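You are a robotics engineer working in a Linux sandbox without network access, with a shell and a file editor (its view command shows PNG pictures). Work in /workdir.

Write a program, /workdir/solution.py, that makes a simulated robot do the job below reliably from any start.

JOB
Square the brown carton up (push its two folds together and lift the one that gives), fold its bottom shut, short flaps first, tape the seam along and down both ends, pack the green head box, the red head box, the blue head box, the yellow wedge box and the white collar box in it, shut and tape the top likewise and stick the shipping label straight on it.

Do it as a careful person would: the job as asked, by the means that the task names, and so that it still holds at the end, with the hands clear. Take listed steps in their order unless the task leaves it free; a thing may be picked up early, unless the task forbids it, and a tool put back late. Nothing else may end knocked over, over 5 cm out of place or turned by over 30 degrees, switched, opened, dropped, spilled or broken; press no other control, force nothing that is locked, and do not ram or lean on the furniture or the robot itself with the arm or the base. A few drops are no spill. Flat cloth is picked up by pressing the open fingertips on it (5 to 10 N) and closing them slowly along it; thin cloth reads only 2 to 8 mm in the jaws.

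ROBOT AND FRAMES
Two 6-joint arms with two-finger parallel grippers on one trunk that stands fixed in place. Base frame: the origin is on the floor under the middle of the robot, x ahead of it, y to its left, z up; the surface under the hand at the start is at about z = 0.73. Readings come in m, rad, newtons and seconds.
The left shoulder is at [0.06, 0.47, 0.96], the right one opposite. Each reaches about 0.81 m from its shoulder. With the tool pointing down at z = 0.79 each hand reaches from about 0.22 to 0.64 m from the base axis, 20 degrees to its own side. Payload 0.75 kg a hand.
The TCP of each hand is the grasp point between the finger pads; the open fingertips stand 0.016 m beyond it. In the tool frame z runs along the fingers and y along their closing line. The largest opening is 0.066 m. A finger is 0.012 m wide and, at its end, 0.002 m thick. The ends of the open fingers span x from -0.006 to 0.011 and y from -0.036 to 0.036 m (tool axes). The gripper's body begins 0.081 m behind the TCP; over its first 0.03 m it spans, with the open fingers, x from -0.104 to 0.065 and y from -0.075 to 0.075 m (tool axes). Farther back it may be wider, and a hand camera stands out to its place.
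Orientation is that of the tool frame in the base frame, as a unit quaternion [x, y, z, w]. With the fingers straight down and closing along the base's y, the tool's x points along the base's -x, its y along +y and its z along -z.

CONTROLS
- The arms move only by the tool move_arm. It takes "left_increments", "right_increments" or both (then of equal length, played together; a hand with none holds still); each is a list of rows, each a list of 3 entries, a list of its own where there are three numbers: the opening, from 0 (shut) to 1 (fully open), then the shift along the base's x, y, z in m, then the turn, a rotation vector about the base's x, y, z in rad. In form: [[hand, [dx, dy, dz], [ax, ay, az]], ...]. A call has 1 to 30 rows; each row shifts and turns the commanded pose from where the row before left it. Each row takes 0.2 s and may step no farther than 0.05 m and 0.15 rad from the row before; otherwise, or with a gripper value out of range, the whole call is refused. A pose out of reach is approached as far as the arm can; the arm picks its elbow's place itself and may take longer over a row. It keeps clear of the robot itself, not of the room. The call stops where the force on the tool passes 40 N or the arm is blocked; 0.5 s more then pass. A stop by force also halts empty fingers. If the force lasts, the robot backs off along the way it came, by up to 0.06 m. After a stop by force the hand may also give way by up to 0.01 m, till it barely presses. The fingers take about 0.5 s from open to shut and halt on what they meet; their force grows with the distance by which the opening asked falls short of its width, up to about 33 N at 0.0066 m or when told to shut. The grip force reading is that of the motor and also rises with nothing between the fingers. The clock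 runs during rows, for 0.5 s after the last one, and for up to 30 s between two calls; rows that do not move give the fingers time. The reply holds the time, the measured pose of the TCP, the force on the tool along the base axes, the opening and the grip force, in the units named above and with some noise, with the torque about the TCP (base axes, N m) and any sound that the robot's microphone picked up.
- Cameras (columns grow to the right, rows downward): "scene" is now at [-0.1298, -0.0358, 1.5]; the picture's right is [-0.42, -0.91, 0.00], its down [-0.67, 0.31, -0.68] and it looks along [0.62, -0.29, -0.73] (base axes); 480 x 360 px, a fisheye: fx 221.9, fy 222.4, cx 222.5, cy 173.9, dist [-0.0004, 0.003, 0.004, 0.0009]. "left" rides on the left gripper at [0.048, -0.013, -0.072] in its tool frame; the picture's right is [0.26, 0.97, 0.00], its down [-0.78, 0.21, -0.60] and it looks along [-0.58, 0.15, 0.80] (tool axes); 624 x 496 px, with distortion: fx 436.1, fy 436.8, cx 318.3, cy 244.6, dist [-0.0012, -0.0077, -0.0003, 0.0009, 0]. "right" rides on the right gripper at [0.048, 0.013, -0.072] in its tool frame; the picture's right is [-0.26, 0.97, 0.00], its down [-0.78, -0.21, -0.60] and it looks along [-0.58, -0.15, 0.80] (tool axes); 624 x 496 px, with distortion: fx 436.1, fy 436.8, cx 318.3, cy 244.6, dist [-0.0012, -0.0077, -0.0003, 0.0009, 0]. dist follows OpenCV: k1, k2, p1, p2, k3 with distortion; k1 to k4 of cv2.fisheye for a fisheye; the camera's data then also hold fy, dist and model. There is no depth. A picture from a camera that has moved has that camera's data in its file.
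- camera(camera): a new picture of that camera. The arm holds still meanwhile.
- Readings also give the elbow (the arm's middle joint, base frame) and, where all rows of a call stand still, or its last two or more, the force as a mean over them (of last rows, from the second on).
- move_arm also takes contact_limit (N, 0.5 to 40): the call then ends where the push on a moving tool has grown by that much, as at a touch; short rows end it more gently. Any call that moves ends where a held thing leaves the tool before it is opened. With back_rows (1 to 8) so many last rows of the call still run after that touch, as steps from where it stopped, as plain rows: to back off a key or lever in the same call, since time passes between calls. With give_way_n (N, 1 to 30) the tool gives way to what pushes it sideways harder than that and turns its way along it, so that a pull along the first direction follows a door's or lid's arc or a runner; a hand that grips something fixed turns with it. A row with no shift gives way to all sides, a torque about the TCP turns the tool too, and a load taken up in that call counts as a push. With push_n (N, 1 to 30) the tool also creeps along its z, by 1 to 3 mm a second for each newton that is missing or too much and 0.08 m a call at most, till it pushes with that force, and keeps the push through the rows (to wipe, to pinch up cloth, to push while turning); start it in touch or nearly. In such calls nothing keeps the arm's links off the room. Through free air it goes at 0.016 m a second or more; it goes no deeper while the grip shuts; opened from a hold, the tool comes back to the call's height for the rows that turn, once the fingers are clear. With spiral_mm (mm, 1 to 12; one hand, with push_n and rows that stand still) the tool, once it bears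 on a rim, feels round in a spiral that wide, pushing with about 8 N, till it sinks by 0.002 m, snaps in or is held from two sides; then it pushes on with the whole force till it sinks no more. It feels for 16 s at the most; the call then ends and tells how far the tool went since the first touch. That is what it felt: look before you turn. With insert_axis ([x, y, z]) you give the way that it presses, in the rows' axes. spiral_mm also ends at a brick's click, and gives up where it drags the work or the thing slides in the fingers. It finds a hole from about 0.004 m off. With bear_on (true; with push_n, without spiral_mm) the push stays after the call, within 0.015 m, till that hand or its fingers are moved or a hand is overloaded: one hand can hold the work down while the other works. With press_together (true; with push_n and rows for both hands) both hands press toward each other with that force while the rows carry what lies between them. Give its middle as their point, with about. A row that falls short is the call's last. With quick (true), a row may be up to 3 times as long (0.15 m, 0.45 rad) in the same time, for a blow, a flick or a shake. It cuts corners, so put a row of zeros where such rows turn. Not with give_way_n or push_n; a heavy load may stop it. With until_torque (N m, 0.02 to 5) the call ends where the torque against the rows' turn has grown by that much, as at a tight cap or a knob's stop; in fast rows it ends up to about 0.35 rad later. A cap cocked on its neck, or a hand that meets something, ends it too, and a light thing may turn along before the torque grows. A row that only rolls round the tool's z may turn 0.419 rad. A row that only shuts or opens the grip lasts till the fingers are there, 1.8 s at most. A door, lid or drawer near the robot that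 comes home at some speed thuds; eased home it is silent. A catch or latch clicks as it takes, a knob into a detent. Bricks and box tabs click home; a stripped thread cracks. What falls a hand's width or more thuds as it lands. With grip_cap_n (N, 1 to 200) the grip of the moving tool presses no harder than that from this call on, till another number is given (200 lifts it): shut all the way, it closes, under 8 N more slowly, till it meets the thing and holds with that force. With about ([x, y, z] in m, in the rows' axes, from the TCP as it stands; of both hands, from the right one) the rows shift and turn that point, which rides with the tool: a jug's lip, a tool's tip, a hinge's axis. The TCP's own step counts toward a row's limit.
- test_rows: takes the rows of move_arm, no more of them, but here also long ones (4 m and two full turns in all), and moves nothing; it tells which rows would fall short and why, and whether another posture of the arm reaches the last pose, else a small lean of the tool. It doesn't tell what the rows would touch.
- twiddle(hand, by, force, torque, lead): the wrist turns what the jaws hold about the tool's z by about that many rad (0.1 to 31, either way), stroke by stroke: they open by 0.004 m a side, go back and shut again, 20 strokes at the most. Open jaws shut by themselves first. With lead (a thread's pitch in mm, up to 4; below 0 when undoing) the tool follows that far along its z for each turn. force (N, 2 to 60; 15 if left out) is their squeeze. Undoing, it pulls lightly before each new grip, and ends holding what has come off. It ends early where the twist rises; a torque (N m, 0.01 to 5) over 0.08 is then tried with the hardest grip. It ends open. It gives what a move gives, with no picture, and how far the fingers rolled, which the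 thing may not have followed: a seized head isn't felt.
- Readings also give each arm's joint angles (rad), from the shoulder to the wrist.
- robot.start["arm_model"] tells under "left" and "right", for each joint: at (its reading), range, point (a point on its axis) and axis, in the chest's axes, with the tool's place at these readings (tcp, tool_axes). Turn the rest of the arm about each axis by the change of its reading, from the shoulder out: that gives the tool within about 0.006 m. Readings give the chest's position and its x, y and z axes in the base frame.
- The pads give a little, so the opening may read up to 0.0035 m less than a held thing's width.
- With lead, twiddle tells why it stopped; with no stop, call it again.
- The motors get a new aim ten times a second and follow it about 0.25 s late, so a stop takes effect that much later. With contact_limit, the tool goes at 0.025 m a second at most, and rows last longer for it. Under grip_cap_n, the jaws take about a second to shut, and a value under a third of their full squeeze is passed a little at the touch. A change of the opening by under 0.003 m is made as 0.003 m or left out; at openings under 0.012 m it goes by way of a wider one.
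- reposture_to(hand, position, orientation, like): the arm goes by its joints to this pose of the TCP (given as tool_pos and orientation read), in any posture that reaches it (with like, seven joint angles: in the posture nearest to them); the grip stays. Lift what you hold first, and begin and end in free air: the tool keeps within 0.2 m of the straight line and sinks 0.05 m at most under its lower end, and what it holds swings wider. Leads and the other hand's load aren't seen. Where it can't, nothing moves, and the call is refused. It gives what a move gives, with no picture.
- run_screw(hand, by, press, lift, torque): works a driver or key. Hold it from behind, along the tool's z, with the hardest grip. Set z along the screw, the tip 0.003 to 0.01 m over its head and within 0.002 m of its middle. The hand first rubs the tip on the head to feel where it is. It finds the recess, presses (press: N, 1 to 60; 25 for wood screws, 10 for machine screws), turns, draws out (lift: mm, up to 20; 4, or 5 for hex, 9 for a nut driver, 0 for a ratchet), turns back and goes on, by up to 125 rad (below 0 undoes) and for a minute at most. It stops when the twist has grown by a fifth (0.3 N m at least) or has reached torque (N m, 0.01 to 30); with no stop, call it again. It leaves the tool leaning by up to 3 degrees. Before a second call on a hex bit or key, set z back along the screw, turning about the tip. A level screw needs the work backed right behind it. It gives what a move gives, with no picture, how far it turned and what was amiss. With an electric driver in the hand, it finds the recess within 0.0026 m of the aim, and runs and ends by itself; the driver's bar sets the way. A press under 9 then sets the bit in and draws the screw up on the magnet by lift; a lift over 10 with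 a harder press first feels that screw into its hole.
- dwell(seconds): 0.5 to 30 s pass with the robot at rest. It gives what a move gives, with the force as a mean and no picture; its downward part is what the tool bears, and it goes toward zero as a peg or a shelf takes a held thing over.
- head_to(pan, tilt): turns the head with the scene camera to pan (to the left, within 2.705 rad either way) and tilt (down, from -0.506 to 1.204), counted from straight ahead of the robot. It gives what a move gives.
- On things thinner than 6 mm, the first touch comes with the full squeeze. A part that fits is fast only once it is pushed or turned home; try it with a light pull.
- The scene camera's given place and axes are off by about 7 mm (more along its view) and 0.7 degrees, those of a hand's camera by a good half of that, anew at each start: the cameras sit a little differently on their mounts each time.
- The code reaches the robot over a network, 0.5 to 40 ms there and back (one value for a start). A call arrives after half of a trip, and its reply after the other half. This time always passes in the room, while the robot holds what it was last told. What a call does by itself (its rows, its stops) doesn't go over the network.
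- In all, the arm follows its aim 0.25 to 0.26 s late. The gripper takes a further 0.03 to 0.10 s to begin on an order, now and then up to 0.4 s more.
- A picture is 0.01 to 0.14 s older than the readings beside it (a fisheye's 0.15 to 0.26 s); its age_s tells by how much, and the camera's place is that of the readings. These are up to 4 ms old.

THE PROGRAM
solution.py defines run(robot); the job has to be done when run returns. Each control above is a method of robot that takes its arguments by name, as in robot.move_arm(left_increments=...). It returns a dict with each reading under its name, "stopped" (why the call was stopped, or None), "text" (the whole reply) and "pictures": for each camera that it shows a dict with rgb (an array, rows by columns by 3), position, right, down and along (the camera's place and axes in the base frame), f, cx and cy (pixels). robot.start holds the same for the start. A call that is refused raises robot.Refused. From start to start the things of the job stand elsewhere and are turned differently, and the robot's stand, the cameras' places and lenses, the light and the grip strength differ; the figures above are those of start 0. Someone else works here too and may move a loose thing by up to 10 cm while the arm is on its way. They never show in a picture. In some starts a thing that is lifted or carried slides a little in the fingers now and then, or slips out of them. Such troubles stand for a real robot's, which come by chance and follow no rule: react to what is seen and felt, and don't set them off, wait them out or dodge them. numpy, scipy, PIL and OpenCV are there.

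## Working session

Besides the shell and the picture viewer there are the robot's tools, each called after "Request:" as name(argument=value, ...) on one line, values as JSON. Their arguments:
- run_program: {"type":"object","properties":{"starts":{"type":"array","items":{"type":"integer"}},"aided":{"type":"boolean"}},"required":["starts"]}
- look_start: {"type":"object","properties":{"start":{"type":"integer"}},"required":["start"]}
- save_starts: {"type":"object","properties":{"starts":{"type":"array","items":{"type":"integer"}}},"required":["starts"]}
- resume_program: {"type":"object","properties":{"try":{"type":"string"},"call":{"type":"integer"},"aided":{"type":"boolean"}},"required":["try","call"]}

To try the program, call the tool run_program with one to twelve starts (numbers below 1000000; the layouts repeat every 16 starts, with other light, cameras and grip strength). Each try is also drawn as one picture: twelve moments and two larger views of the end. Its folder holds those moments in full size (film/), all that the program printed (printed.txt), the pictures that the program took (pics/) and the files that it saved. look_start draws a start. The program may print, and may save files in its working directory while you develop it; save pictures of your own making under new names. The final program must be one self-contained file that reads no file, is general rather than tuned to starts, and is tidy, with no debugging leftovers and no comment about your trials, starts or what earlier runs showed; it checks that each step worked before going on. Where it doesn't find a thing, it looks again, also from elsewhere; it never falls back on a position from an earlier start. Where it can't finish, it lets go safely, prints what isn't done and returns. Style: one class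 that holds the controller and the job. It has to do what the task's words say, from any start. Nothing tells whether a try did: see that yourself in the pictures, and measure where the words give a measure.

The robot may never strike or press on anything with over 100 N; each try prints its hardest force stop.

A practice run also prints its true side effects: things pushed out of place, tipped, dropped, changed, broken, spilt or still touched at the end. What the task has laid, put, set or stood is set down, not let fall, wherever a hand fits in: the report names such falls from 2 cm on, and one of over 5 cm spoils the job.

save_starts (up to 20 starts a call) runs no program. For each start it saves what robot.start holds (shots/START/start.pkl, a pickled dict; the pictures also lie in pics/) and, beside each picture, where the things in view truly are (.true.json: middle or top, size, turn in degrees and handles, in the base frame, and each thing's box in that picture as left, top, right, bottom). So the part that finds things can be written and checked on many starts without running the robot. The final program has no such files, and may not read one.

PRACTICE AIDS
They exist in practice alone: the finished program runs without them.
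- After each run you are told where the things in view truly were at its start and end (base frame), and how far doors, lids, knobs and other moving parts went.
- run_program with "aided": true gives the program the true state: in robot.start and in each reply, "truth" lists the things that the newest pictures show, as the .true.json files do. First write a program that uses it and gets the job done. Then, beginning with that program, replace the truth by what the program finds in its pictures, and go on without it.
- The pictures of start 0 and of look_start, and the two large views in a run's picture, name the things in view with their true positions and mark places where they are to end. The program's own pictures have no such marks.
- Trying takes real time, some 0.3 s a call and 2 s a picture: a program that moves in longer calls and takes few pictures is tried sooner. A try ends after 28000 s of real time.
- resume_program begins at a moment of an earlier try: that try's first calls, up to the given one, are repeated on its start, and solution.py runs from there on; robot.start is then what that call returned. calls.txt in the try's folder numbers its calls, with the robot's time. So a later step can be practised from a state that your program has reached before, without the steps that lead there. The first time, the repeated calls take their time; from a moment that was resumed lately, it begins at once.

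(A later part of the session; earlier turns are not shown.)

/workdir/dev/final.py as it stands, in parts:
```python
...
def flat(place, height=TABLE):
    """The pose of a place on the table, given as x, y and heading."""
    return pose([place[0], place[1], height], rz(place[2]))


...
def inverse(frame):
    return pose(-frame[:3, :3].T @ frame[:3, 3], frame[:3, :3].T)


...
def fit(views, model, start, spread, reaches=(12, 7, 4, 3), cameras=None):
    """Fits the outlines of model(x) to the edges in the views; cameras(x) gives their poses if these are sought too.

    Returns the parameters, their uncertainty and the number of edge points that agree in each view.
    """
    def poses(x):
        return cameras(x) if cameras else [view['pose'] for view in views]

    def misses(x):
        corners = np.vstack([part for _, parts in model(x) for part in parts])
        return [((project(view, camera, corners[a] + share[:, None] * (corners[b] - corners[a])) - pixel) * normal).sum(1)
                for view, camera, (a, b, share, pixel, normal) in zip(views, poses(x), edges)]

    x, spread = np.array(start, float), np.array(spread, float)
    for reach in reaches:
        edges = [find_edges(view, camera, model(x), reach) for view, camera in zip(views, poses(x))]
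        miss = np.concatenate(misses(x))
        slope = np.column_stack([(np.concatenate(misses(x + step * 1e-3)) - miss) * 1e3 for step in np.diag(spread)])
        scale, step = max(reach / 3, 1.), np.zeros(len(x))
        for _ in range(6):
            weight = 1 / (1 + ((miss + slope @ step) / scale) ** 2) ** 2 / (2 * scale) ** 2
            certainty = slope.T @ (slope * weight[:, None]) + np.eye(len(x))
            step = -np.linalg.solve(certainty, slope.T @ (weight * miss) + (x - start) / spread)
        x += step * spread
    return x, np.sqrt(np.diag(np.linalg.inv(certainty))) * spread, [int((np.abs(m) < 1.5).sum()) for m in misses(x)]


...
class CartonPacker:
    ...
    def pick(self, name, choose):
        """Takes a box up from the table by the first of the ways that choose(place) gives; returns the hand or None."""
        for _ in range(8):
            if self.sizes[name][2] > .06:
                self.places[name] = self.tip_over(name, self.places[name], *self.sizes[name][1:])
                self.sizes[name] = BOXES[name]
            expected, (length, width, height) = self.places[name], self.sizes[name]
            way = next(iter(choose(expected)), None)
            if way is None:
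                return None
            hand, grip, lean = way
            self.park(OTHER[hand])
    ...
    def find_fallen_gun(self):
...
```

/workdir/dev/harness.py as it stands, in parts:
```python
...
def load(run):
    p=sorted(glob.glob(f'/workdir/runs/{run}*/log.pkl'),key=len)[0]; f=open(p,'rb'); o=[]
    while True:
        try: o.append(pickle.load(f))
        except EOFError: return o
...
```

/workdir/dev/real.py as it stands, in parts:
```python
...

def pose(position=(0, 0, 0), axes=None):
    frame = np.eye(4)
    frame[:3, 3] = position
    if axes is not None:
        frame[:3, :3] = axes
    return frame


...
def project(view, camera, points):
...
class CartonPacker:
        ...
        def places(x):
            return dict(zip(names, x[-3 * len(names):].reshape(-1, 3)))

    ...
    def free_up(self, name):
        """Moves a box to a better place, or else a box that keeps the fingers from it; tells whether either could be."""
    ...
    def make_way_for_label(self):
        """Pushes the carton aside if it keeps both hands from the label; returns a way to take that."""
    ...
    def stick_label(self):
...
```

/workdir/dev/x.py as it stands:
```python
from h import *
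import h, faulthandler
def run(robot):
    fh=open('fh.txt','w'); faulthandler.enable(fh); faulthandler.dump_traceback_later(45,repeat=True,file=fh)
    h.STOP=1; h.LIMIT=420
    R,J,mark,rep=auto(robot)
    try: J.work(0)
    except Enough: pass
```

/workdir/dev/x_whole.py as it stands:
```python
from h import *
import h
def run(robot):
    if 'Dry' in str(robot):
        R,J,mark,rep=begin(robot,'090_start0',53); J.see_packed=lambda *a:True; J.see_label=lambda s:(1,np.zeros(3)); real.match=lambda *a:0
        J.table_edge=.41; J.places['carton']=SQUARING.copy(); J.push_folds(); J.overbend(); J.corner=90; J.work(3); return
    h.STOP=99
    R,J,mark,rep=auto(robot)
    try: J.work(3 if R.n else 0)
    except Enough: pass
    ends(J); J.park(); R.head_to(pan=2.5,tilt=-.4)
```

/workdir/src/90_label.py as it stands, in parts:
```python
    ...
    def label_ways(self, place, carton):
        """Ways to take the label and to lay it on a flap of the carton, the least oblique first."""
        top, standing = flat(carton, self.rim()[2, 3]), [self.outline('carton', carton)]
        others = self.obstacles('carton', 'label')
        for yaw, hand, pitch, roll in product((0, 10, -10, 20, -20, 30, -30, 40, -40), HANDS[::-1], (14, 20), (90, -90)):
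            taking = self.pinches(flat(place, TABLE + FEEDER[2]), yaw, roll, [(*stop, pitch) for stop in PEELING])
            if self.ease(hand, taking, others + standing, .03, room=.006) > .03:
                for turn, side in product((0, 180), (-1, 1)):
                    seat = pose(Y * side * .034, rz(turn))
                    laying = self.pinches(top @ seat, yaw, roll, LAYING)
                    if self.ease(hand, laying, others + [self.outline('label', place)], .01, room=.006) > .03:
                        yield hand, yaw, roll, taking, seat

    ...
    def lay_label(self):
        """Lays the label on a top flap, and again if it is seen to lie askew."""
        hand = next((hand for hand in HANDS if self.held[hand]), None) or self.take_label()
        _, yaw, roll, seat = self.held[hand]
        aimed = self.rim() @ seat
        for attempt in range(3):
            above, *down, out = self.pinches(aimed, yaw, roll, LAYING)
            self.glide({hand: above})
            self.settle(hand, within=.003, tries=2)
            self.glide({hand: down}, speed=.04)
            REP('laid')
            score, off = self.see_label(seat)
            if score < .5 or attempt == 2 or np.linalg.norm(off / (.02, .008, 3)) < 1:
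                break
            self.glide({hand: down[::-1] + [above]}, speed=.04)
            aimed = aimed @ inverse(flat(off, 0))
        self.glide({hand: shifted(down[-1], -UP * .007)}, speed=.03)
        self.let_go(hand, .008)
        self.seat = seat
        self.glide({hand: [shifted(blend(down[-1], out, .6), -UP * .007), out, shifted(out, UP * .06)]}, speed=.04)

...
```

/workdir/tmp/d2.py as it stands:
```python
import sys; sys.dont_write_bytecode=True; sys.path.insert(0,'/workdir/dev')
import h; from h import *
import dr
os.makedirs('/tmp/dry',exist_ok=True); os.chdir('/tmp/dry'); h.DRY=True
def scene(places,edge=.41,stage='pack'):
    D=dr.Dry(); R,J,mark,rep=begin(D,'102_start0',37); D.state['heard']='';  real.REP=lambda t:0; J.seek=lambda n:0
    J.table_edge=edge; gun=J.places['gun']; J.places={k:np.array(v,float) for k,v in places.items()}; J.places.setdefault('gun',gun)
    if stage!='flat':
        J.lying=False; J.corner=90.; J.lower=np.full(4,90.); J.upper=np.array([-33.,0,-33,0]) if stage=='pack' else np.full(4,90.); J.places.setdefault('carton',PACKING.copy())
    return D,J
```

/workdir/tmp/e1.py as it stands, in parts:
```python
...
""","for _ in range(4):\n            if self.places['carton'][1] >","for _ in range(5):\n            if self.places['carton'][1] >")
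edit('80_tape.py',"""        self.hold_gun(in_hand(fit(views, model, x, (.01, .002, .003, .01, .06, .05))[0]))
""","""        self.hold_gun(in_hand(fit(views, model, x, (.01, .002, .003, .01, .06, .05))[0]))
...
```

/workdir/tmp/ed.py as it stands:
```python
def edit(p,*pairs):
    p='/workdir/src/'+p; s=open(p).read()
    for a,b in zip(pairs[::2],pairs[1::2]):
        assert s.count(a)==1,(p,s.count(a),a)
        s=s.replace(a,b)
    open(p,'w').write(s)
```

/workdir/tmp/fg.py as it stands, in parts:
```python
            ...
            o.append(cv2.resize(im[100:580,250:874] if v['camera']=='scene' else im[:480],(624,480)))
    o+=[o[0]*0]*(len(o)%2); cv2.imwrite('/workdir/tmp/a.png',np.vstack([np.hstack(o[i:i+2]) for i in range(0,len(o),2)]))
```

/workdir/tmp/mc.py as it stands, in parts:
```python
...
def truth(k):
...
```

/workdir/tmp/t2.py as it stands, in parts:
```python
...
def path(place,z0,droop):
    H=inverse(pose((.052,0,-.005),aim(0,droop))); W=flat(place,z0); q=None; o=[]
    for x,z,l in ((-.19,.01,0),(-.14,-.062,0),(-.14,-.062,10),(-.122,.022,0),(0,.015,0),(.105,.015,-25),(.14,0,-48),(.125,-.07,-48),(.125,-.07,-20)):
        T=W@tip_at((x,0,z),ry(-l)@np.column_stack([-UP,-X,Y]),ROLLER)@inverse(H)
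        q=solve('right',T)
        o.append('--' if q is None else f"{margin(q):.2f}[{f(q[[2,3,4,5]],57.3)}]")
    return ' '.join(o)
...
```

```bash
cd /workdir/tmp && cat > d4.py <<'E'
from mc import *
for p in [(.688,.045,179),(.7,.08,179),(.68,.1,90),(.71,.12,170)]:
    D,J=scene({'white':(.55,.196,10),'yellow':p,'label':(.585,-.045,0),'carton':(.301,-.082,97)})
    t0=time.time(); print(p,J.free_up('yellow'),J.places['yellow'],round(time.time()-t0,1),D.worst)
for k in range(16):
  o=[]
  for c in [(.285,-.128,96),(.297,-.23,103),(.3,-.19,99),(.29,-.25,106),(.31,-.215,108)]:
    P=truth(k); D,J=scene({'label':P['label'],'gun':P['gun'] if 'gun' in P else GUN_REST,'carton':c},stage='shut'); J.packed=list(BOXES); J.check_carton=lambda f:0
    b=io.StringIO(); t0=time.time()
    try:
        with contextlib.redirect_stdout(b): w=J.make_way_for_label()
        o.append(f"{w[0][0]}{w[1]} y{J.places['carton'][1]:.2f} n{b.getvalue().count('#nudge')} {time.time()-t0:.0f}s")
    except Exception as e: o.append('FAIL '+str(e)[:40])
  print(k,P['label'],o)
E
python3 d4.py | cut -c1-250
```

```text
(0.688, 0.045, 179) True [  0.58    0.085 179.   ] 2.4 {('free_up:1358/draw_in:1346/<genexpr>:1346/draw:1328', 'left'): (np.float64(0.02), array([35., 69., 45., -0., 18.,  0.])), ('free_up:1358/draw_in:1346/<genexpr>:1346/draw:1330', 'left'): (np.flo
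(0.7, 0.08, 179) True [  0.58    0.085 179.   ] 2.3 {('free_up:1358/draw_in:1346/<genexpr>:1346/draw:1328', 'left'): (np.float64(0.03), array([32., 68., 43., -0., 25.,  0.])), ('free_up:1358/draw_in:1346/<genexpr>:1346/draw:1330', 'left'): (np.float6
(0.68, 0.1, 90) True [ 0.58   0.085 90.   ] 2.2 {('free_up:1358/draw_in:1346/<genexpr>:1346/draw:1328', 'left'): (np.float64(0.08), array([31., 65., 49., -0., 22.,  0.]))}
(0.71, 0.12, 170) True [  0.58   0.11 170.  ] 2.3 {('free_up:1358/draw_in:1346/<genexpr>:1346/draw:1328', 'left'): (np.float64(0.04), array([28., 68., 47., -0., 17.,  0.])), ('free_up:1358/draw_in:1346/<genexpr>:1346/draw:1330', 'left'): (np.float64(
0 [ 0.585 -0.045  0.   ] ['r0 y-0.24 n1 0s', 'r0 y-0.23 n0 0s', 'r-10 y-0.19 n0 0s', 'r0 y-0.25 n0 0s', 'r0 y-0.21 n0 0s']
1 [  0.575  -0.041 -20.   ] ['l0 y-0.13 n0 0s', 'r10 y-0.23 n0 0s', 'l0 y-0.19 n0 0s', 'r10 y-0.25 n0 0s', 'r10 y-0.21 n0 0s']
2 [  0.579  -0.057 -30.   ] ['l0 y-0.13 n0 0s', 'l-10 y-0.23 n0 0s', 'l0 y-0.19 n0 0s', 'l-10 y-0.25 n0 0s', 'l-10 y-0.21 n0 0s']
3 [  0.575  -0.07  -31.   ] ['l0 y-0.13 n0 0s', 'l-10 y-0.23 n0 0s', 'l0 y-0.19 n0 0s', 'l-10 y-0.25 n0 0s', 'l-10 y-0.21 n0 0s']
4 [ 0.58  -0.177 -9.   ] ['r0 y-0.34 n1 1s', 'r0 y-0.37 n1 1s', 'r0 y-0.38 n1 1s', 'r-20 y-0.25 n0 0s', 'r0 y-0.37 n1 1s']
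5 [ 0.587 -0.112 20.   ] ['r-10 y-0.34 n1 1s', 'r0 y-0.37 n1 1s', 'r0 y-0.38 n1 1s', 'r0 y-0.36 n1 0s', 'r0 y-0.37 n1 1s']
6 [  0.619  -0.128 -39.   ] ['r20 y-0.19 n1 1s', 'r20 y-0.23 n0 0s', 'r20 y-0.19 n0 0s', 'r20 y-0.25 n0 0s', 'r20 y-0.21 n0 0s']
7 [ 0.59  -0.064 11.   ] ['r0 y-0.29 n1 1s', 'r-20 y-0.23 n0 0s', 'r0 y-0.30 n1 1s', 'r-10 y-0.25 n0 0s', 'r-20 y-0.21 n0 0s']
8 [ 0.553 -0.187  2.   ] ['r-30 y-0.34 n1 1s', 'r-20 y-0.37 n1 1s', 'r-10 y-0.38 n1 1s', 'r-20 y-0.36 n1 1s', 'r-20 y-0.37 n1 1s']
9 [ 0.535 -0.045  0.   ] ['r0 y-0.27 n1 1s', 'r-10 y-0.23 n0 0s', 'r0 y-0.28 n1 1s', 'r0 y-0.25 n0 0s', 'l-20 y-0.21 n0 0s']
10 [  0.571  -0.014 -36.   ] ['l0 y-0.13 n0 0s', 'l20 y-0.23 n0 0s', 'l0 y-0.19 n0 0s', 'l-20 y-0.25 n0 0s', 'l20 y-0.21 n0 0s']
11 [ 0.585 -0.095  0.   ] ['r0 y-0.29 n1 1s', 'r-10 y-0.23 n0 0s', 'r0 y-0.30 n1 1s', 'r-10 y-0.25 n0 0s', 'r-20 y-0.21 n0 0s']
12 [ 0.585 -0.045  0.   ] ['r0 y-0.24 n1 0s', 'r0 y-0.23 n0 0s', 'r-10 y-0.19 n0 0s', 'r0 y-0.25 n0 0s', 'r0 y-0.21 n0 0s']
13 [0.585 0.005 0.   ] ['l-10 y-0.13 n0 0s', 'r0 y-0.23 n0 0s', 'l0 y-0.19 n0 0s', 'r0 y-0.25 n0 0s', 'r10 y-0.21 n0 0s']
14 [ 0.624 -0.118  1.   ] ['r0 y-0.29 n1 0s', 'r-10 y-0.23 n0 0s', 'r0 y-0.30 n1 1s', 'r-10 y-0.25 n0 0s', 'r-20 y-0.21 n0 0s']
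15 [ 0.618  0.074 26.   ] ['r10 y-0.13 n0 0s', 'r10 y-0.23 n0 0s', 'r10 y-0.19 n0 0s', 'r10 y-0.25 n0 0s', 'r10 y-0.21 n0 0s']
```

```bash
cd /workdir/tmp && cat > d5.py <<'E'
from mc import *
real.match=lambda *a:0
for k in eval(sys.argv[1]):
  o=[]
  for c in [(.285,-.128,96),(.297,-.23,103),(.3,-.19,99),(.29,-.25,106),(.31,-.215,108)]:
    P=truth(k); D,J=scene({'label':P['label'],'gun':P['gun'] if 'gun' in P else GUN_REST,'carton':c},stage='shut'); J.packed=list(BOXES); J.check_carton=lambda f:0
    J.see_label=lambda s:(1,np.zeros(3)); real.MARK=lambda *a:0
    b=io.StringIO(); t0=time.time()
    try:
        with contextlib.redirect_stdout(b): J.stick_label()
        o.append(f"y{J.places['carton'][1]:.2f} {min([v[0] for v in D.worst.values()]+[1])}"+' '.join(l[:14] for l in b.getvalue().split('\n') if 'DRY' in l or ('#gap' in l and '-' in l and min(map(int,l.split()[1:3]))<-16)))
    except Exception as e: o.append('FAIL '+str(e)[:90])
  print(k,o,flush=True)
E
(python3 d5.py 'range(0,16,2)' > mc0.txt 2>&1 &); python3 d5.py 'range(1,16,2)' > mc1.txt 2>&1;  while pgrep -f d5.py >/dev/null; do sleep 2; done; sort -n mc0.txt mc1.txt | cut -c1-400
```

```text
0 ['y-0.24 1', 'y-0.23 1', 'y-0.19 1', 'y-0.25 1', 'y-0.21 1']
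1 ['y-0.13 1', 'y-0.23 1', 'y-0.19 1', 'y-0.25 1', 'y-0.21 1']
2 ['y-0.13 1', 'y-0.23 1', 'y-0.19 1', 'y-0.25 1', 'y-0.21 1']
3 ['y-0.13 1', 'y-0.23 1', 'y-0.19 1', 'y-0.25 1', 'y-0.21 1']
4 ['y-0.34 1', 'y-0.37 1', 'y-0.38 1', 'y-0.25 1', 'y-0.37 1']
5 ['y-0.34 1', 'y-0.37 1', 'y-0.38 1', 'y-0.36 1', 'y-0.37 1']
6 ['y-0.19 1', 'y-0.23 1', 'y-0.19 1', 'y-0.25 1', 'y-0.21 1']
7 ['y-0.29 1', 'y-0.23 1', 'y-0.30 1', 'y-0.25 1', 'y-0.21 1']
8 ['y-0.34 1', 'y-0.37 1', 'y-0.38 1', 'y-0.36 1', 'y-0.37 1']
9 ['y-0.27 1', 'y-0.23 1', 'y-0.28 1', 'y-0.25 1', 'y-0.21 1']
10 ['y-0.13 1', 'y-0.23 1', 'y-0.19 1', 'y-0.25 1', 'y-0.21 1']
11 ['y-0.29 1', 'y-0.23 1', 'y-0.30 1', 'y-0.25 1', 'y-0.21 1']
12 ['y-0.24 1', 'y-0.23 1', 'y-0.19 1', 'y-0.25 1', 'y-0.21 1']
13 ['y-0.13 1', 'y-0.23 1', 'y-0.19 1', 'y-0.25 1', 'y-0.21 1']
14 ['y-0.29 1', 'y-0.23 1', 'y-0.30 1', 'y-0.25 1', 'y-0.21 1']
15 ['y-0.13 1', 'y-0.23 1', 'y-0.19 1', 'y-0.25 1', 'y-0.21 1']
```

```bash
cd /workdir && python3 - <<'E'
import glob,cv2,json,numpy as np,sys
sys.path.insert(0,'dev'); from real import *
o=[]
for s in (113,115,117,121,124,125,126,127):
    p=sorted(glob.glob(f'runs/104_start{s}/pics/*scene.png'),key=lambda p:int(p.split('/')[-1].split('_')[0]))[-1]
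    j=json.load(open(p[:-3]+'json')); im=cv2.imread(p)
    v={'model':j['model'],'dist':j['dist'],'focal':np.array([j['f'],j['fy']]),'middle':np.array([j['cx'],j['cy']])}
    cam=pose(j['position'],np.column_stack([j[k] for k in('right','down','along')]))
    y0=-.34 if s==117 else -.23
    x,y=np.mgrid[.3+.16:.3-.16:-.001,y0+.16:y0-.16:-.001]; px=project(v,cam,np.column_stack([x.ravel(),y.ravel(),np.full(x.size,.83)])).reshape(*x.shape,2).astype(np.float32)
    t=cv2.remap(im,px[...,0],px[...,1],cv2.INTER_CUBIC)[:320,:320]; cv2.putText(t,str(s),(3,14),0,.5,(0,255,255)); o.append(t)
cv2.imwrite('tmp/a.png',np.vstack([np.hstack(o[:4]),np.hstack(o[4:])]))
E
```

```text
(no output)
```

View /workdir/tmp/a.png

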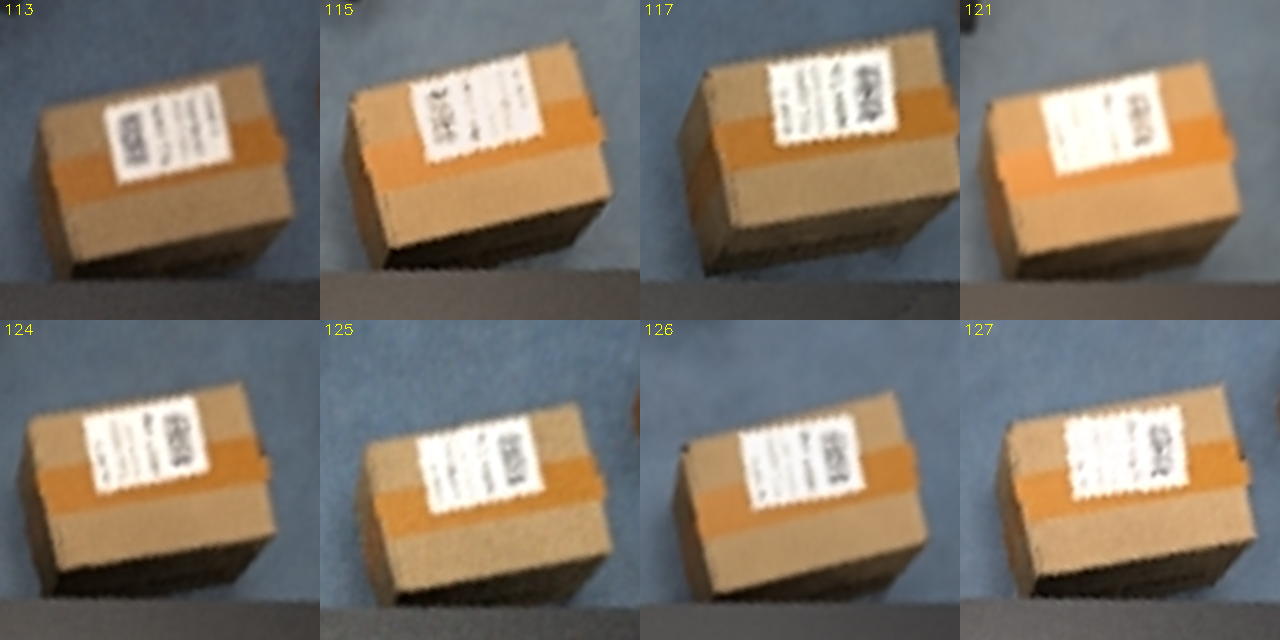

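```bash
cd /workdir && for f in $(grep -l '^#label' runs/*/printed.txt | tail -32); do echo "$(echo $f | cut -d/ -f2) $(grep '^#label' $f | sed 's/#label //' | tr -s ' ' | tr '\n' '|')"; done | cut -c1-190; for f in $(grep -l '^#took' runs/*/printed.txt | tail -40); do echo "$(echo $f | cut -d/ -f2) $(grep '^#took' $f | sed 's/#took //;s/True/1/g;s/False/0/g;s/[, ]//g' | tr '\n' ' ')"; done | cut -c1-150
```

```text
089_start1 0.9 [ 7.3 -4.1 0.1]|0.9 [ 7. -3.6 -0.1]|0.88 [ 6.7 0.4 -2.1]|
096_start16 0.87 [ 4.7 -5.5 2.7]|0.87 [-0.2 -1.4 -1.6]|0.85 [-0.6 3.7 -3.3]|
096_start26 0.9 [ 4.5 5. -2.3]|0.89 [-2.1 2. -0.1]|0.87 [-4.4 -3.5 2.8]|0.86 [-2.5 -3.8 2.2]|
098_start48 0.89 [ 3.7 -2.3 1.7]|0.89 [ 2.7 -2.8 -0.7]|0.89 [ 2.6 -2.9 -0.7]|
098_start49 0.9 [ 9.6 -3.3 0.9]|0.87 [8.9 0.6 0.7]|0.89 [9.1 0.4 1.2]|
098_start53 0.87 [ 7.1 -5.4 1.4]|0.87 [ 6.3 -1.5 0.6]|0.9 [ 4.7 -2.3 -0.5]|
098_start58 0.89 [ 5.6 3.6 -1.6]|0.88 [ 1. -2.4 -0.4]|0.87 [ 2.1 -4.2 -2. ]|
098_start60 0.89 [ 3.2 -0.1 2. ]|0.89 [1.9 2.9 0.7]|0.88 [2.1 2.5 0.1]|
099_start64 0.9 [ 4.1 -1.6 4.2]|0.91 [-0.2 -0.8 -0.9]|0.88 [-0.9 3.9 -3.2]|0.87 [-1. 3. -4.2]|
099_start65 0.85 [ 7.5 2.5 -1. ]|0.86 [4.4 2.5 0.1]|0.83 [ 5.2 -6.1 0.2]|
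099_start67 0.87 [ 3.6 1.6 -1.1]|0.88 [1.6 1.6 0.1]|0.85 [ 2.7 -4.7 -1.2]|
099_start71 0.87 [6. 0.2 3.3]|0.89 [-0.4 -1.3 -2.1]|0.88 [-1.7 2.1 -3.5]|0.88 [-0.1 1.5 -5.2]|
099_start73 0.87 [6.9 0.1 4.4]|0.9 [-1.5 -3.3 -1.8]|0.91 [-3. -0.1 -3.6]|0.91 [-2.3 -1.1 -4.9]|
099_start75 0.87 [ 7.2 -2.1 0.8]|0.86 [ 6.1 4.9 -0.3]|0.85 [ 6.5 5.8 -0.7]|
100_start80 0.89 [ 7. -0.3 4.6]|0.89 [-0.8 -1.3 -2.1]|0.86 [-2. 4.7 -4.3]|0.86 [-1.4 6.6 -5. ]|
100_start81 0.85 [ 3.7 1.6 -2.5]|0.85 [ 2.4 -5.7 -0.9]|0.84 [ 3. -6.4 -1.8]|
100_start82 0.88 [ 3.6 2.7 -1.8]|0.88 [ 1.8 -2.4 -0.6]|0.91 [ 2.2 1.2 -0.4]|
100_start84 0.88 [ 3.3 -3.9 2.9]|0.89 [ 1.2 -1.4 -1.3]|0.91 [-0.2 -0.2 -3.2]|0.91 [ 1.4 1. -2.8]|
100_start85 0.87 [ 3.3 -2.3 4.1]|0.89 [ 0.8 0.1 -0.1]|0.9 [-0.1 2.5 -2.2]|0.86 [-2.9 4.7 -5.1]|
100_start86 0.9 [10.4 -5.4 1.8]|0.85 [-1. -3. -1.1]|0.83 [-1.7 6.5 -1.9]|0.83 [-2.3 4.8 -3.1]|
100_start92 0.9 [ 4.5 -4.9 1.7]|0.91 [ 2.7 -3.2 -0.1]|0.91 [ 4.1 -2.3 -0.9]|
100_start93 0.87 [ 7.1 -1.2 5.2]|0.88 [-0.2 -2.2 -2. ]|0.84 [-1. 4. -4.6]|0.84 [-0.1 3.1 -4.8]|
100_start94 0.89 [ 4.9 -0.3 4. ]|0.89 [ 1.4 -0.6 -0.3]|0.87 [-2.1 4. -3.2]|0.89 [-2. 1.9 -4.4]|
091_start23 [111111][111]0 
091_start25 [110011][111]1 [111111][111]0 
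091_start26 [111111][111]0 
091_start30 [111111][110]0 
091_start4 [111111][111]0 
091_start5 [000000][000]0 
091_start8 [111111][111]0 [111111][110]0 
095_start16 [111111][111]0 [111110][000]0 [111110][000]0 [111110][000]0 [111110][010]0 [111110][000]0 [110110][010]1 [111110][000]0 [111110][000]0 [11
096_start16 [111111][111]0 [111111][111]0 
096_start18 [111111][111]0 
096_start19 [111111][110]0 
096_start25 [111111][111]0 
096_start26 [111111][111]0 [111111][110]0 
096_start27 [111111][111]0 
097_start43 [111111][111]0 
098_start48 [111111][111]0 [111110][001]0 [111111][111]0 
098_start49 [111111][111]0 [111111][011]0 
098_start53 [111111][110]0 [111111][101]1 
098_start54 [111111][110]0 
098_start56 [111111][111]0 [110111][111]1 [110110][000]0 [110011][111]1 
098_start58 [111110][010]0 [111111][110]0 [111111][011]1 
098_start60 [111111][111]0 [111111][111]1 
099_start64 [111111][111]0 [111111][111]0 
099_start65 [111111][111]0 [111111][111]0 
099_start67 [111111][110]0 [111111][111]1 
099_start68 [101111][110]0 [111110][010]0 
099_start71 [111111][111]0 [111111][111]1 
099_start73 [111110][100]0 [111110][000]0 [111111][111]0 [111111][101]1 
099_start75 [111111][111]0 [111111][111]0 
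100_start80 [111111][111]0 [111111][111]0 
100_start81 [111111][111]0 [111111][101]0 
100_start82 [111110][010]0 [011100][001]1 [111111][111]0 [111111][111]0 
100_start84 [101111][111]0 [001000][000]1 [100001][110]1 [111111][011]0 [111111][110]0 
100_start85 [111111][111]0 [111111][111]0 
100_start86 [111110][100]0 [111111][111]0 [111111][111]0 
100_start88 [111111][111]0 
100_start92 [111111][110]0 [111111][111]0 
100_start93 [111111][111]0 [111111][111]0 
100_start94 [111111][111]0 [111111][111]0 
100_start95 [111111][111]0 
```

```bash
cd /workdir/tmp && python3 - <<'E'
from ed import edit
edit('90_label.py',"Y * side * .034","Y * side * .029",
"np.linalg.norm(off / (.02, .008, 3)) < 1:","np.abs(off / (.025, .011, 7.5)).max() < 1:",
"aimed = aimed @ inverse(flat(off, 0))","aimed = aimed @ inverse(flat(off * (1, 1, .5), 0))  # its raised end makes it look more turned than it is",
"and again if it is seen to lie askew","and again if it is seen to lie well off its seat")
edit('80_tape.py','''        for _ in range(6):
            self.find_fallen_gun()''','''        for _ in range(8):
            self.find_fallen_gun()''')
E
cd ..; ./mk.sh; cd tmp; (python3 d5.py 'range(0,16,2)' > mc0.txt 2>&1 &); python3 d5.py 'range(1,16,2)' > mc1.txt 2>&1;  while pgrep -f d5.py >/dev/null; do sleep 2; done; sort -n mc0.txt mc1.txt | cut -c1-200; cd ..; cp dev/x_whole.py dev/x.py; python3 dev/dr.py | tail -3;  python3 clean.py && cp dev/final.py solution.py
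```

```text
0 ['y-0.24 1', 'y-0.23 1', 'y-0.19 1', 'y-0.25 1', 'y-0.21 1']
1 ['y-0.13 1', 'y-0.23 1', 'y-0.19 1', 'y-0.25 1', 'y-0.21 1']
2 ['y-0.13 1', 'y-0.23 1', 'y-0.19 1', 'y-0.25 1', 'y-0.21 1']
3 ['y-0.13 1', 'y-0.23 1', 'y-0.19 1', 'y-0.25 1', 'y-0.21 1']
4 ['y-0.34 1', 'y-0.37 1', 'y-0.38 1', 'y-0.25 1', 'y-0.37 1']
5 ['y-0.34 1', 'y-0.37 1', 'y-0.38 1', 'y-0.36 1', 'y-0.37 1']
6 ['y-0.19 1', 'y-0.23 1', 'y-0.19 1', 'y-0.25 1', 'y-0.21 1']
7 ['y-0.29 1', 'y-0.23 1', 'y-0.30 1', 'y-0.25 1', 'y-0.21 1']
8 ['y-0.34 1', 'y-0.37 1', 'y-0.38 1', 'y-0.36 1', 'y-0.37 1']
9 ['y-0.27 1', 'y-0.23 1', 'y-0.28 1', 'y-0.25 1', 'y-0.21 1']
10 ['y-0.13 1', 'y-0.23 1', 'y-0.19 1', 'y-0.25 1', 'y-0.21 1']
11 ['y-0.29 1', 'y-0.23 1', 'y-0.30 1', 'y-0.25 1', 'y-0.21 1']
12 ['y-0.24 1', 'y-0.23 1', 'y-0.19 1', 'y-0.25 1', 'y-0.21 1']
13 ['y-0.13 1', 'y-0.23 1', 'y-0.19 1', 'y-0.25 1', 'y-0.21 1']
14 ['y-0.29 1', 'y-0.23 1', 'y-0.30 1', 'y-0.25 1', 'y-0.21 1']
15 ['y-0.13 1', 'y-0.23 1', 'y-0.19 1', 'y-0.25 1', 'y-0.21 1']
#way right 0 -90 -0.029 1.0
#gap 77 -14 ['lay_label:2192', 'take_label:2174']
#gun [0. 0. 0.] 0
2348 lines; longest 134
```

Request:
run_program(starts=[128,129,130,131,132,133,134,135,136,137,138,139])

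```text
start 128: the program ran to its end; ended at 855 s after 476 calls; force stops 2, the hardest at 44 N; side effects: none; picture: runs/106_start128/film.png
truly, at the start (base frame, m): brown carton middle [0.355, -0.14, 0.732], turned -90.0 degrees; green head box middle [0.464, 0.138, 0.745], turned -101.0 degrees; brown carton inside top [0.313, -0.14, 0.808], turned -90.0 degrees; red head box middle [0.269, 0.167, 0.746], turned -108.0 degrees; blue head box middle [0.437, 0.229, 0.747], turned -171.0 degrees; yellow wedge box middle [0.625, 0.069, 0.745], turned 177.0 degrees; white collar box middle [0.55, 0.196, 0.744], turned 10.0 degrees; shipping label middle [0.585, -0.045, 0.805], turned -90.0 degrees; brown carton left wall middle [0.355, -0.105, 0.738], turned to 2.0 degrees (shut 90.0, open 0.0); brown carton left bottom flap middle [0.273, -0.105, 0.738], turned to 0.0 degrees (shut 90.0, open 0.0); brown carton front bottom flap middle [0.269, -0.14, 0.732], turned to 0.0 degrees (shut 90.0, open 0.0); brown carton left top flap middle [0.437, -0.105, 0.738], turned to 0.0 degrees (shut 90.0, open 0.0); brown carton front top flap middle [0.441, -0.14, 0.732], turned to 0.0 degrees (shut 90.0, open 0.0); brown carton back wall middle [0.355, -0.29, 0.741], turned to 178.0 degrees (shut 90.0, open 0.0); brown carton back bottom flap middle [0.269, -0.29, 0.741], turned to 0.0 degrees (shut 90.0, open 0.0); brown carton back top flap middle [0.441, -0.29, 0.741], turned to 0.0 degrees (shut 90.0, open 0.0)
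truly, at the end (base frame, m): brown carton middle [0.361, -0.064, 0.78], turned -84.0 degrees; green head box middle [0.236, -0.072, 0.751], turned -80.0 degrees; brown carton inside top [0.285, -0.072, 0.738], turned -84.0 degrees; red head box middle [0.333, -0.06, 0.754], turned 97.0 degrees; blue head box middle [0.284, -0.064, 0.755], turned 98.0 degrees; yellow wedge box middle [0.644, 0.132, 0.745], turned -65.0 degrees; white collar box middle [0.569, 0.21, 0.744], turned 24.0 degrees; shipping label middle [0.585, -0.045, 0.805], turned -90.0 degrees; red tape gun middle [0.436, -0.637, 0.759], turned 1.0 degrees
truly, parts that move: brown carton left wall turns from 90 (shut) to 0 (open) degrees: 2 at the start, 2 to 135.1 on the way, 87.5 at the end; brown carton left bottom flap turns from 90 (shut) to 0 (open) degrees: 0 at the start, 0 to 159.1 on the way, 89.9 at the end; brown carton front bottom flap turns from 90 (shut) to 0 (open) degrees: 0 at the start, -1.5 to 90.5 on the way, 90.2 at the end; brown carton left top flap turns from 90 (shut) to 0 (open) degrees: 0 at the start, 0 to 0 on the way, 0 at the end; brown carton front top flap turns from 90 (shut) to 0 (open) degrees: 0 at the start, -59.9 to 3.5 on the way, -33.7 at the end; brown carton back wall turns from 90 (shut) to 0 (open) degrees: 178 at the start, 45 to 178 on the way, 92.5 at the end; brown carton back bottom flap turns from 90 (shut) to 0 (open) degrees: 0 at the start, 0 to 90.5 on the way, 90.2 at the end; brown carton back top flap turns from 90 (shut) to 0 (open) degrees: 0 at the start, -64.2 to 4.9 on the way, -36.1 at the end
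Trouble with packing the yellow box: the left hand was stopped on its way (stopped in row 7 (left hand): the held thing left the tool; the commanded pose is now the measured one)
Trouble with packing the yellow box: a move was cut short (stopped in row 1 (left hand): the force on the tool passed its limit at 44 N (the readings are from after the stop); the commanded pose is now the measured one)
Trouble with packing the yellow box: the yellow box could not be picked up
Trouble with packing the yellow box: a move was cut short (left hand out of reach, approached as far as the arm can)
Trouble with packing the yellow box: a move was cut short (left hand out of reach, approached as far as the arm can)
Not done: packing the yellow box, packing the white box, folding the top shut, taping the top, sticking the label on, putting the tape gun back

start 129: the program ran to its end; ended at 1025 s after 561 calls; force stops 0; side effects: none; picture: runs/106_start129/film.png
truly, at the start (base frame, m): brown carton middle [0.399, -0.112, 0.732], turned -81.0 degrees; green head box middle [0.565, 0.11, 0.745], turned -137.0 degrees; brown carton inside top [0.357, -0.118, 0.808], turned -81.0 degrees; red head box middle [0.257, 0.096, 0.746], turned 177.0 degrees; blue head box middle [0.283, 0.256, 0.747], turned -116.0 degrees; yellow wedge box middle [0.432, 0.091, 0.745], turned -81.0 degrees; white collar box middle [0.49, 0.265, 0.744], turned -105.0 degrees; shipping label middle [0.575, -0.041, 0.805], turned -110.0 degrees; brown carton left bottom flap middle [0.312, -0.09, 0.738], turned to 0.0 degrees (shut 90.0, open 0.0); brown carton front bottom flap middle [0.314, -0.125, 0.732], turned to 0.0 degrees (shut 90.0, open 0.0); brown carton left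 wall middle [0.393, -0.077, 0.738], turned to 2.0 degrees (shut 90.0, open 0.0); brown carton left top flap middle [0.475, -0.064, 0.738], turned to 0.0 degrees (shut 90.0, open 0.0); brown carton back bottom flap middle [0.338, -0.273, 0.741], turned to 0.0 degrees (shut 90.0, open 0.0); brown carton back wall middle [0.423, -0.26, 0.741], turned to 178.0 degrees (shut 90.0, open 0.0); brown carton front top flap middle [0.484, -0.098, 0.732], turned to 0.0 degrees (shut 90.0, open 0.0); label feeder middle [0.599, -0.05, 0.767], turned -110.0 degrees
truly, at the end (base frame, m): shipping label middle [0.321, -0.23, 0.83], turned -169.0 degrees; red tape gun middle [0.402, -0.5, 0.759], turned 12.0 degrees
truly, parts that move: brown carton left bottom flap turns from 90 (shut) to 0 (open) degrees: 0 at the start, 0 to 158.4 on the way, 89.7 at the end; brown carton front bottom flap turns from 90 (shut) to 0 (open) degrees: 0 at the start, 0 to 90.5 on the way, 90 at the end; brown carton left wall turns from 90 (shut) to 0 (open) degrees: 2 at the start, 2 to 135.1 on the way, 87.5 at the end; brown carton left top flap turns from 90 (shut) to 0 (open) degrees: 0 at the start, 0 to 94.7 on the way, 90 at the end; brown carton back bottom flap turns from 90 (shut) to 0 (open) degrees: 0 at the start, 0 to 90.5 on the way, 90 at the end; brown carton back wall turns from 90 (shut) to 0 (open) degrees: 178 at the start, 45 to 178 on the way, 92.5 at the end; brown carton front top flap turns from 90 (shut) to 0 (open) degrees: 0 at the start, -59.1 to 90.4 on the way, 90.3 at the end; brown carton back top flap turns from 90 (shut) to 0 (open) degrees: 0 at the start, -62.9 to 90.4 on the way, 90 at the end
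Trouble with packing the blue box: a move was cut short (stopped in row 3 (left hand): the held thing left the tool; the commanded pose is now the measured one)
The carton is packed, taped and labelled.

start 130: the program ran to its end; ended at 1214 s after 631 calls; force stops 0; side effects: none; picture: runs/106_start130/film.png
truly, at the start (base frame, m): brown carton middle [0.359, -0.201, 0.732], turned -106.0 degrees; green head box middle [0.277, -0.02, 0.745], turned -10.0 degrees; brown carton inside top [0.318, -0.19, 0.808], turned -106.0 degrees; red head box middle [0.249, 0.096, 0.746], turned 74.0 degrees; blue head box middle [0.425, 0.232, 0.747], turned 42.0 degrees; yellow wedge box middle [0.349, 0.128, 0.745], turned 24.0 degrees; white collar box middle [0.393, 0.036, 0.744], turned -47.0 degrees; shipping label middle [0.579, -0.057, 0.805], turned -120.0 degrees; brown carton left top flap middle [0.448, -0.19, 0.738], turned to 0.0 degrees (shut 90.0, open 0.0); brown carton left wall middle [0.368, -0.167, 0.738], turned to 2.0 degrees (shut 90.0, open 0.0); brown carton front top flap middle [0.442, -0.224, 0.732], turned to 0.0 degrees (shut 90.0, open 0.0); brown carton left bottom flap middle [0.289, -0.145, 0.738], turned to 0.0 degrees (shut 90.0, open 0.0); brown carton back top flap middle [0.401, -0.369, 0.741], turned to 0.0 degrees (shut 90.0, open 0.0); brown carton front bottom flap middle [0.276, -0.178, 0.732], turned to 0.0 degrees (shut 90.0, open 0.0); brown carton back wall middle [0.318, -0.345, 0.741], turned to 178.0 degrees (shut 90.0, open 0.0); brown carton back bottom flap middle [0.235, -0.322, 0.741], turned to 0.0 degrees (shut 90.0, open 0.0)
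truly, at the end (base frame, m): shipping label middle [0.316, -0.232, 0.83], turned -170.0 degrees; red tape gun middle [0.429, -0.611, 0.759], turned 23.0 degrees
truly, parts that move: brown carton left top flap turns from 90 (shut) to 0 (open) degrees: 0 at the start, 0 to 96.5 on the way, 90 at the end; brown carton left wall turns from 90 (shut) to 0 (open) degrees: 2 at the start, 2 to 135.1 on the way, 88.3 at the end; brown carton front top flap turns from 90 (shut) to 0 (open) degrees: 0 at the start, -57.3 to 90.6 on the way, 90.3 at the end; brown carton left bottom flap turns from 90 (shut) to 0 (open) degrees: 0 at the start, 0 to 157.5 on the way, 89.7 at the end; brown carton back top flap turns from 90 (shut) to 0 (open) degrees: 0 at the start, -68.2 to 90.4 on the way, 90 at the end; brown carton front bottom flap turns from 90 (shut) to 0 (open) degrees: 0 at the start, 0 to 90.6 on the way, 90 at the end; brown carton back wall turns from 90 (shut) to 0 (open) degrees: 178 at the start, 45 to 178 on the way, 91.7 at the end; brown carton back bottom flap turns from 90 (shut) to 0 (open) degrees: 0 at the start, 0 to 90.6 on the way, 90 at the end
Trouble with taping the top: the right hand was stopped on its way (stopped in row 27 (right hand): the held thing left the tool; the commanded pose is now the measured one)
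The carton is packed, taped and labelled.

start 131: the program ran to its end; ended at 1083 s after 610 calls; force stops 0; side effects: none; picture: runs/106_start131/film.png
truly, at the start (base frame, m): green head box middle [0.254, 0.004, 0.745], turned 74.0 degrees; brown carton inside top [0.259, -0.173, 0.808], turned -97.0 degrees; red head box middle [0.273, 0.137, 0.746], turned 47.0 degrees; blue head box middle [0.414, 0.128, 0.747], turned 111.0 degrees; yellow wedge box middle [0.505, 0.055, 0.745], turned 75.0 degrees; white collar box middle [0.543, 0.177, 0.744], turned -119.0 degrees; shipping label middle [0.575, -0.07, 0.805], turned -121.0 degrees; brown carton back top flap middle [0.369, -0.337, 0.741], turned to 0.0 degrees (shut 90.0, open 0.0); brown carton front top flap middle [0.387, -0.188, 0.732], turned to 0.0 degrees (shut 90.0, open 0.0); brown carton left top flap middle [0.387, -0.153, 0.738], turned to 0.0 degrees (shut 90.0, open 0.0); brown carton back wall middle [0.283, -0.327, 0.741], turned to 178.0 degrees (shut 90.0, open 0.0); brown carton left wall middle [0.305, -0.143, 0.738], turned to 2.0 degrees (shut 90.0, open 0.0); label feeder middle [0.597, -0.084, 0.767], turned -121.0 degrees; brown carton back bottom flap middle [0.197, -0.317, 0.741], turned to 0.0 degrees (shut 90.0, open 0.0); brown carton left bottom flap middle [0.223, -0.133, 0.738], turned to 0.0 degrees (shut 90.0, open 0.0); carton leaflet middle [0.734, -0.436, 0.863], turned -92.0 degrees
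truly, at the end (base frame, m): shipping label middle [0.324, -0.22, 0.83], turned -168.0 degrees; red tape gun middle [0.453, -0.626, 0.759], turned -8.0 degrees
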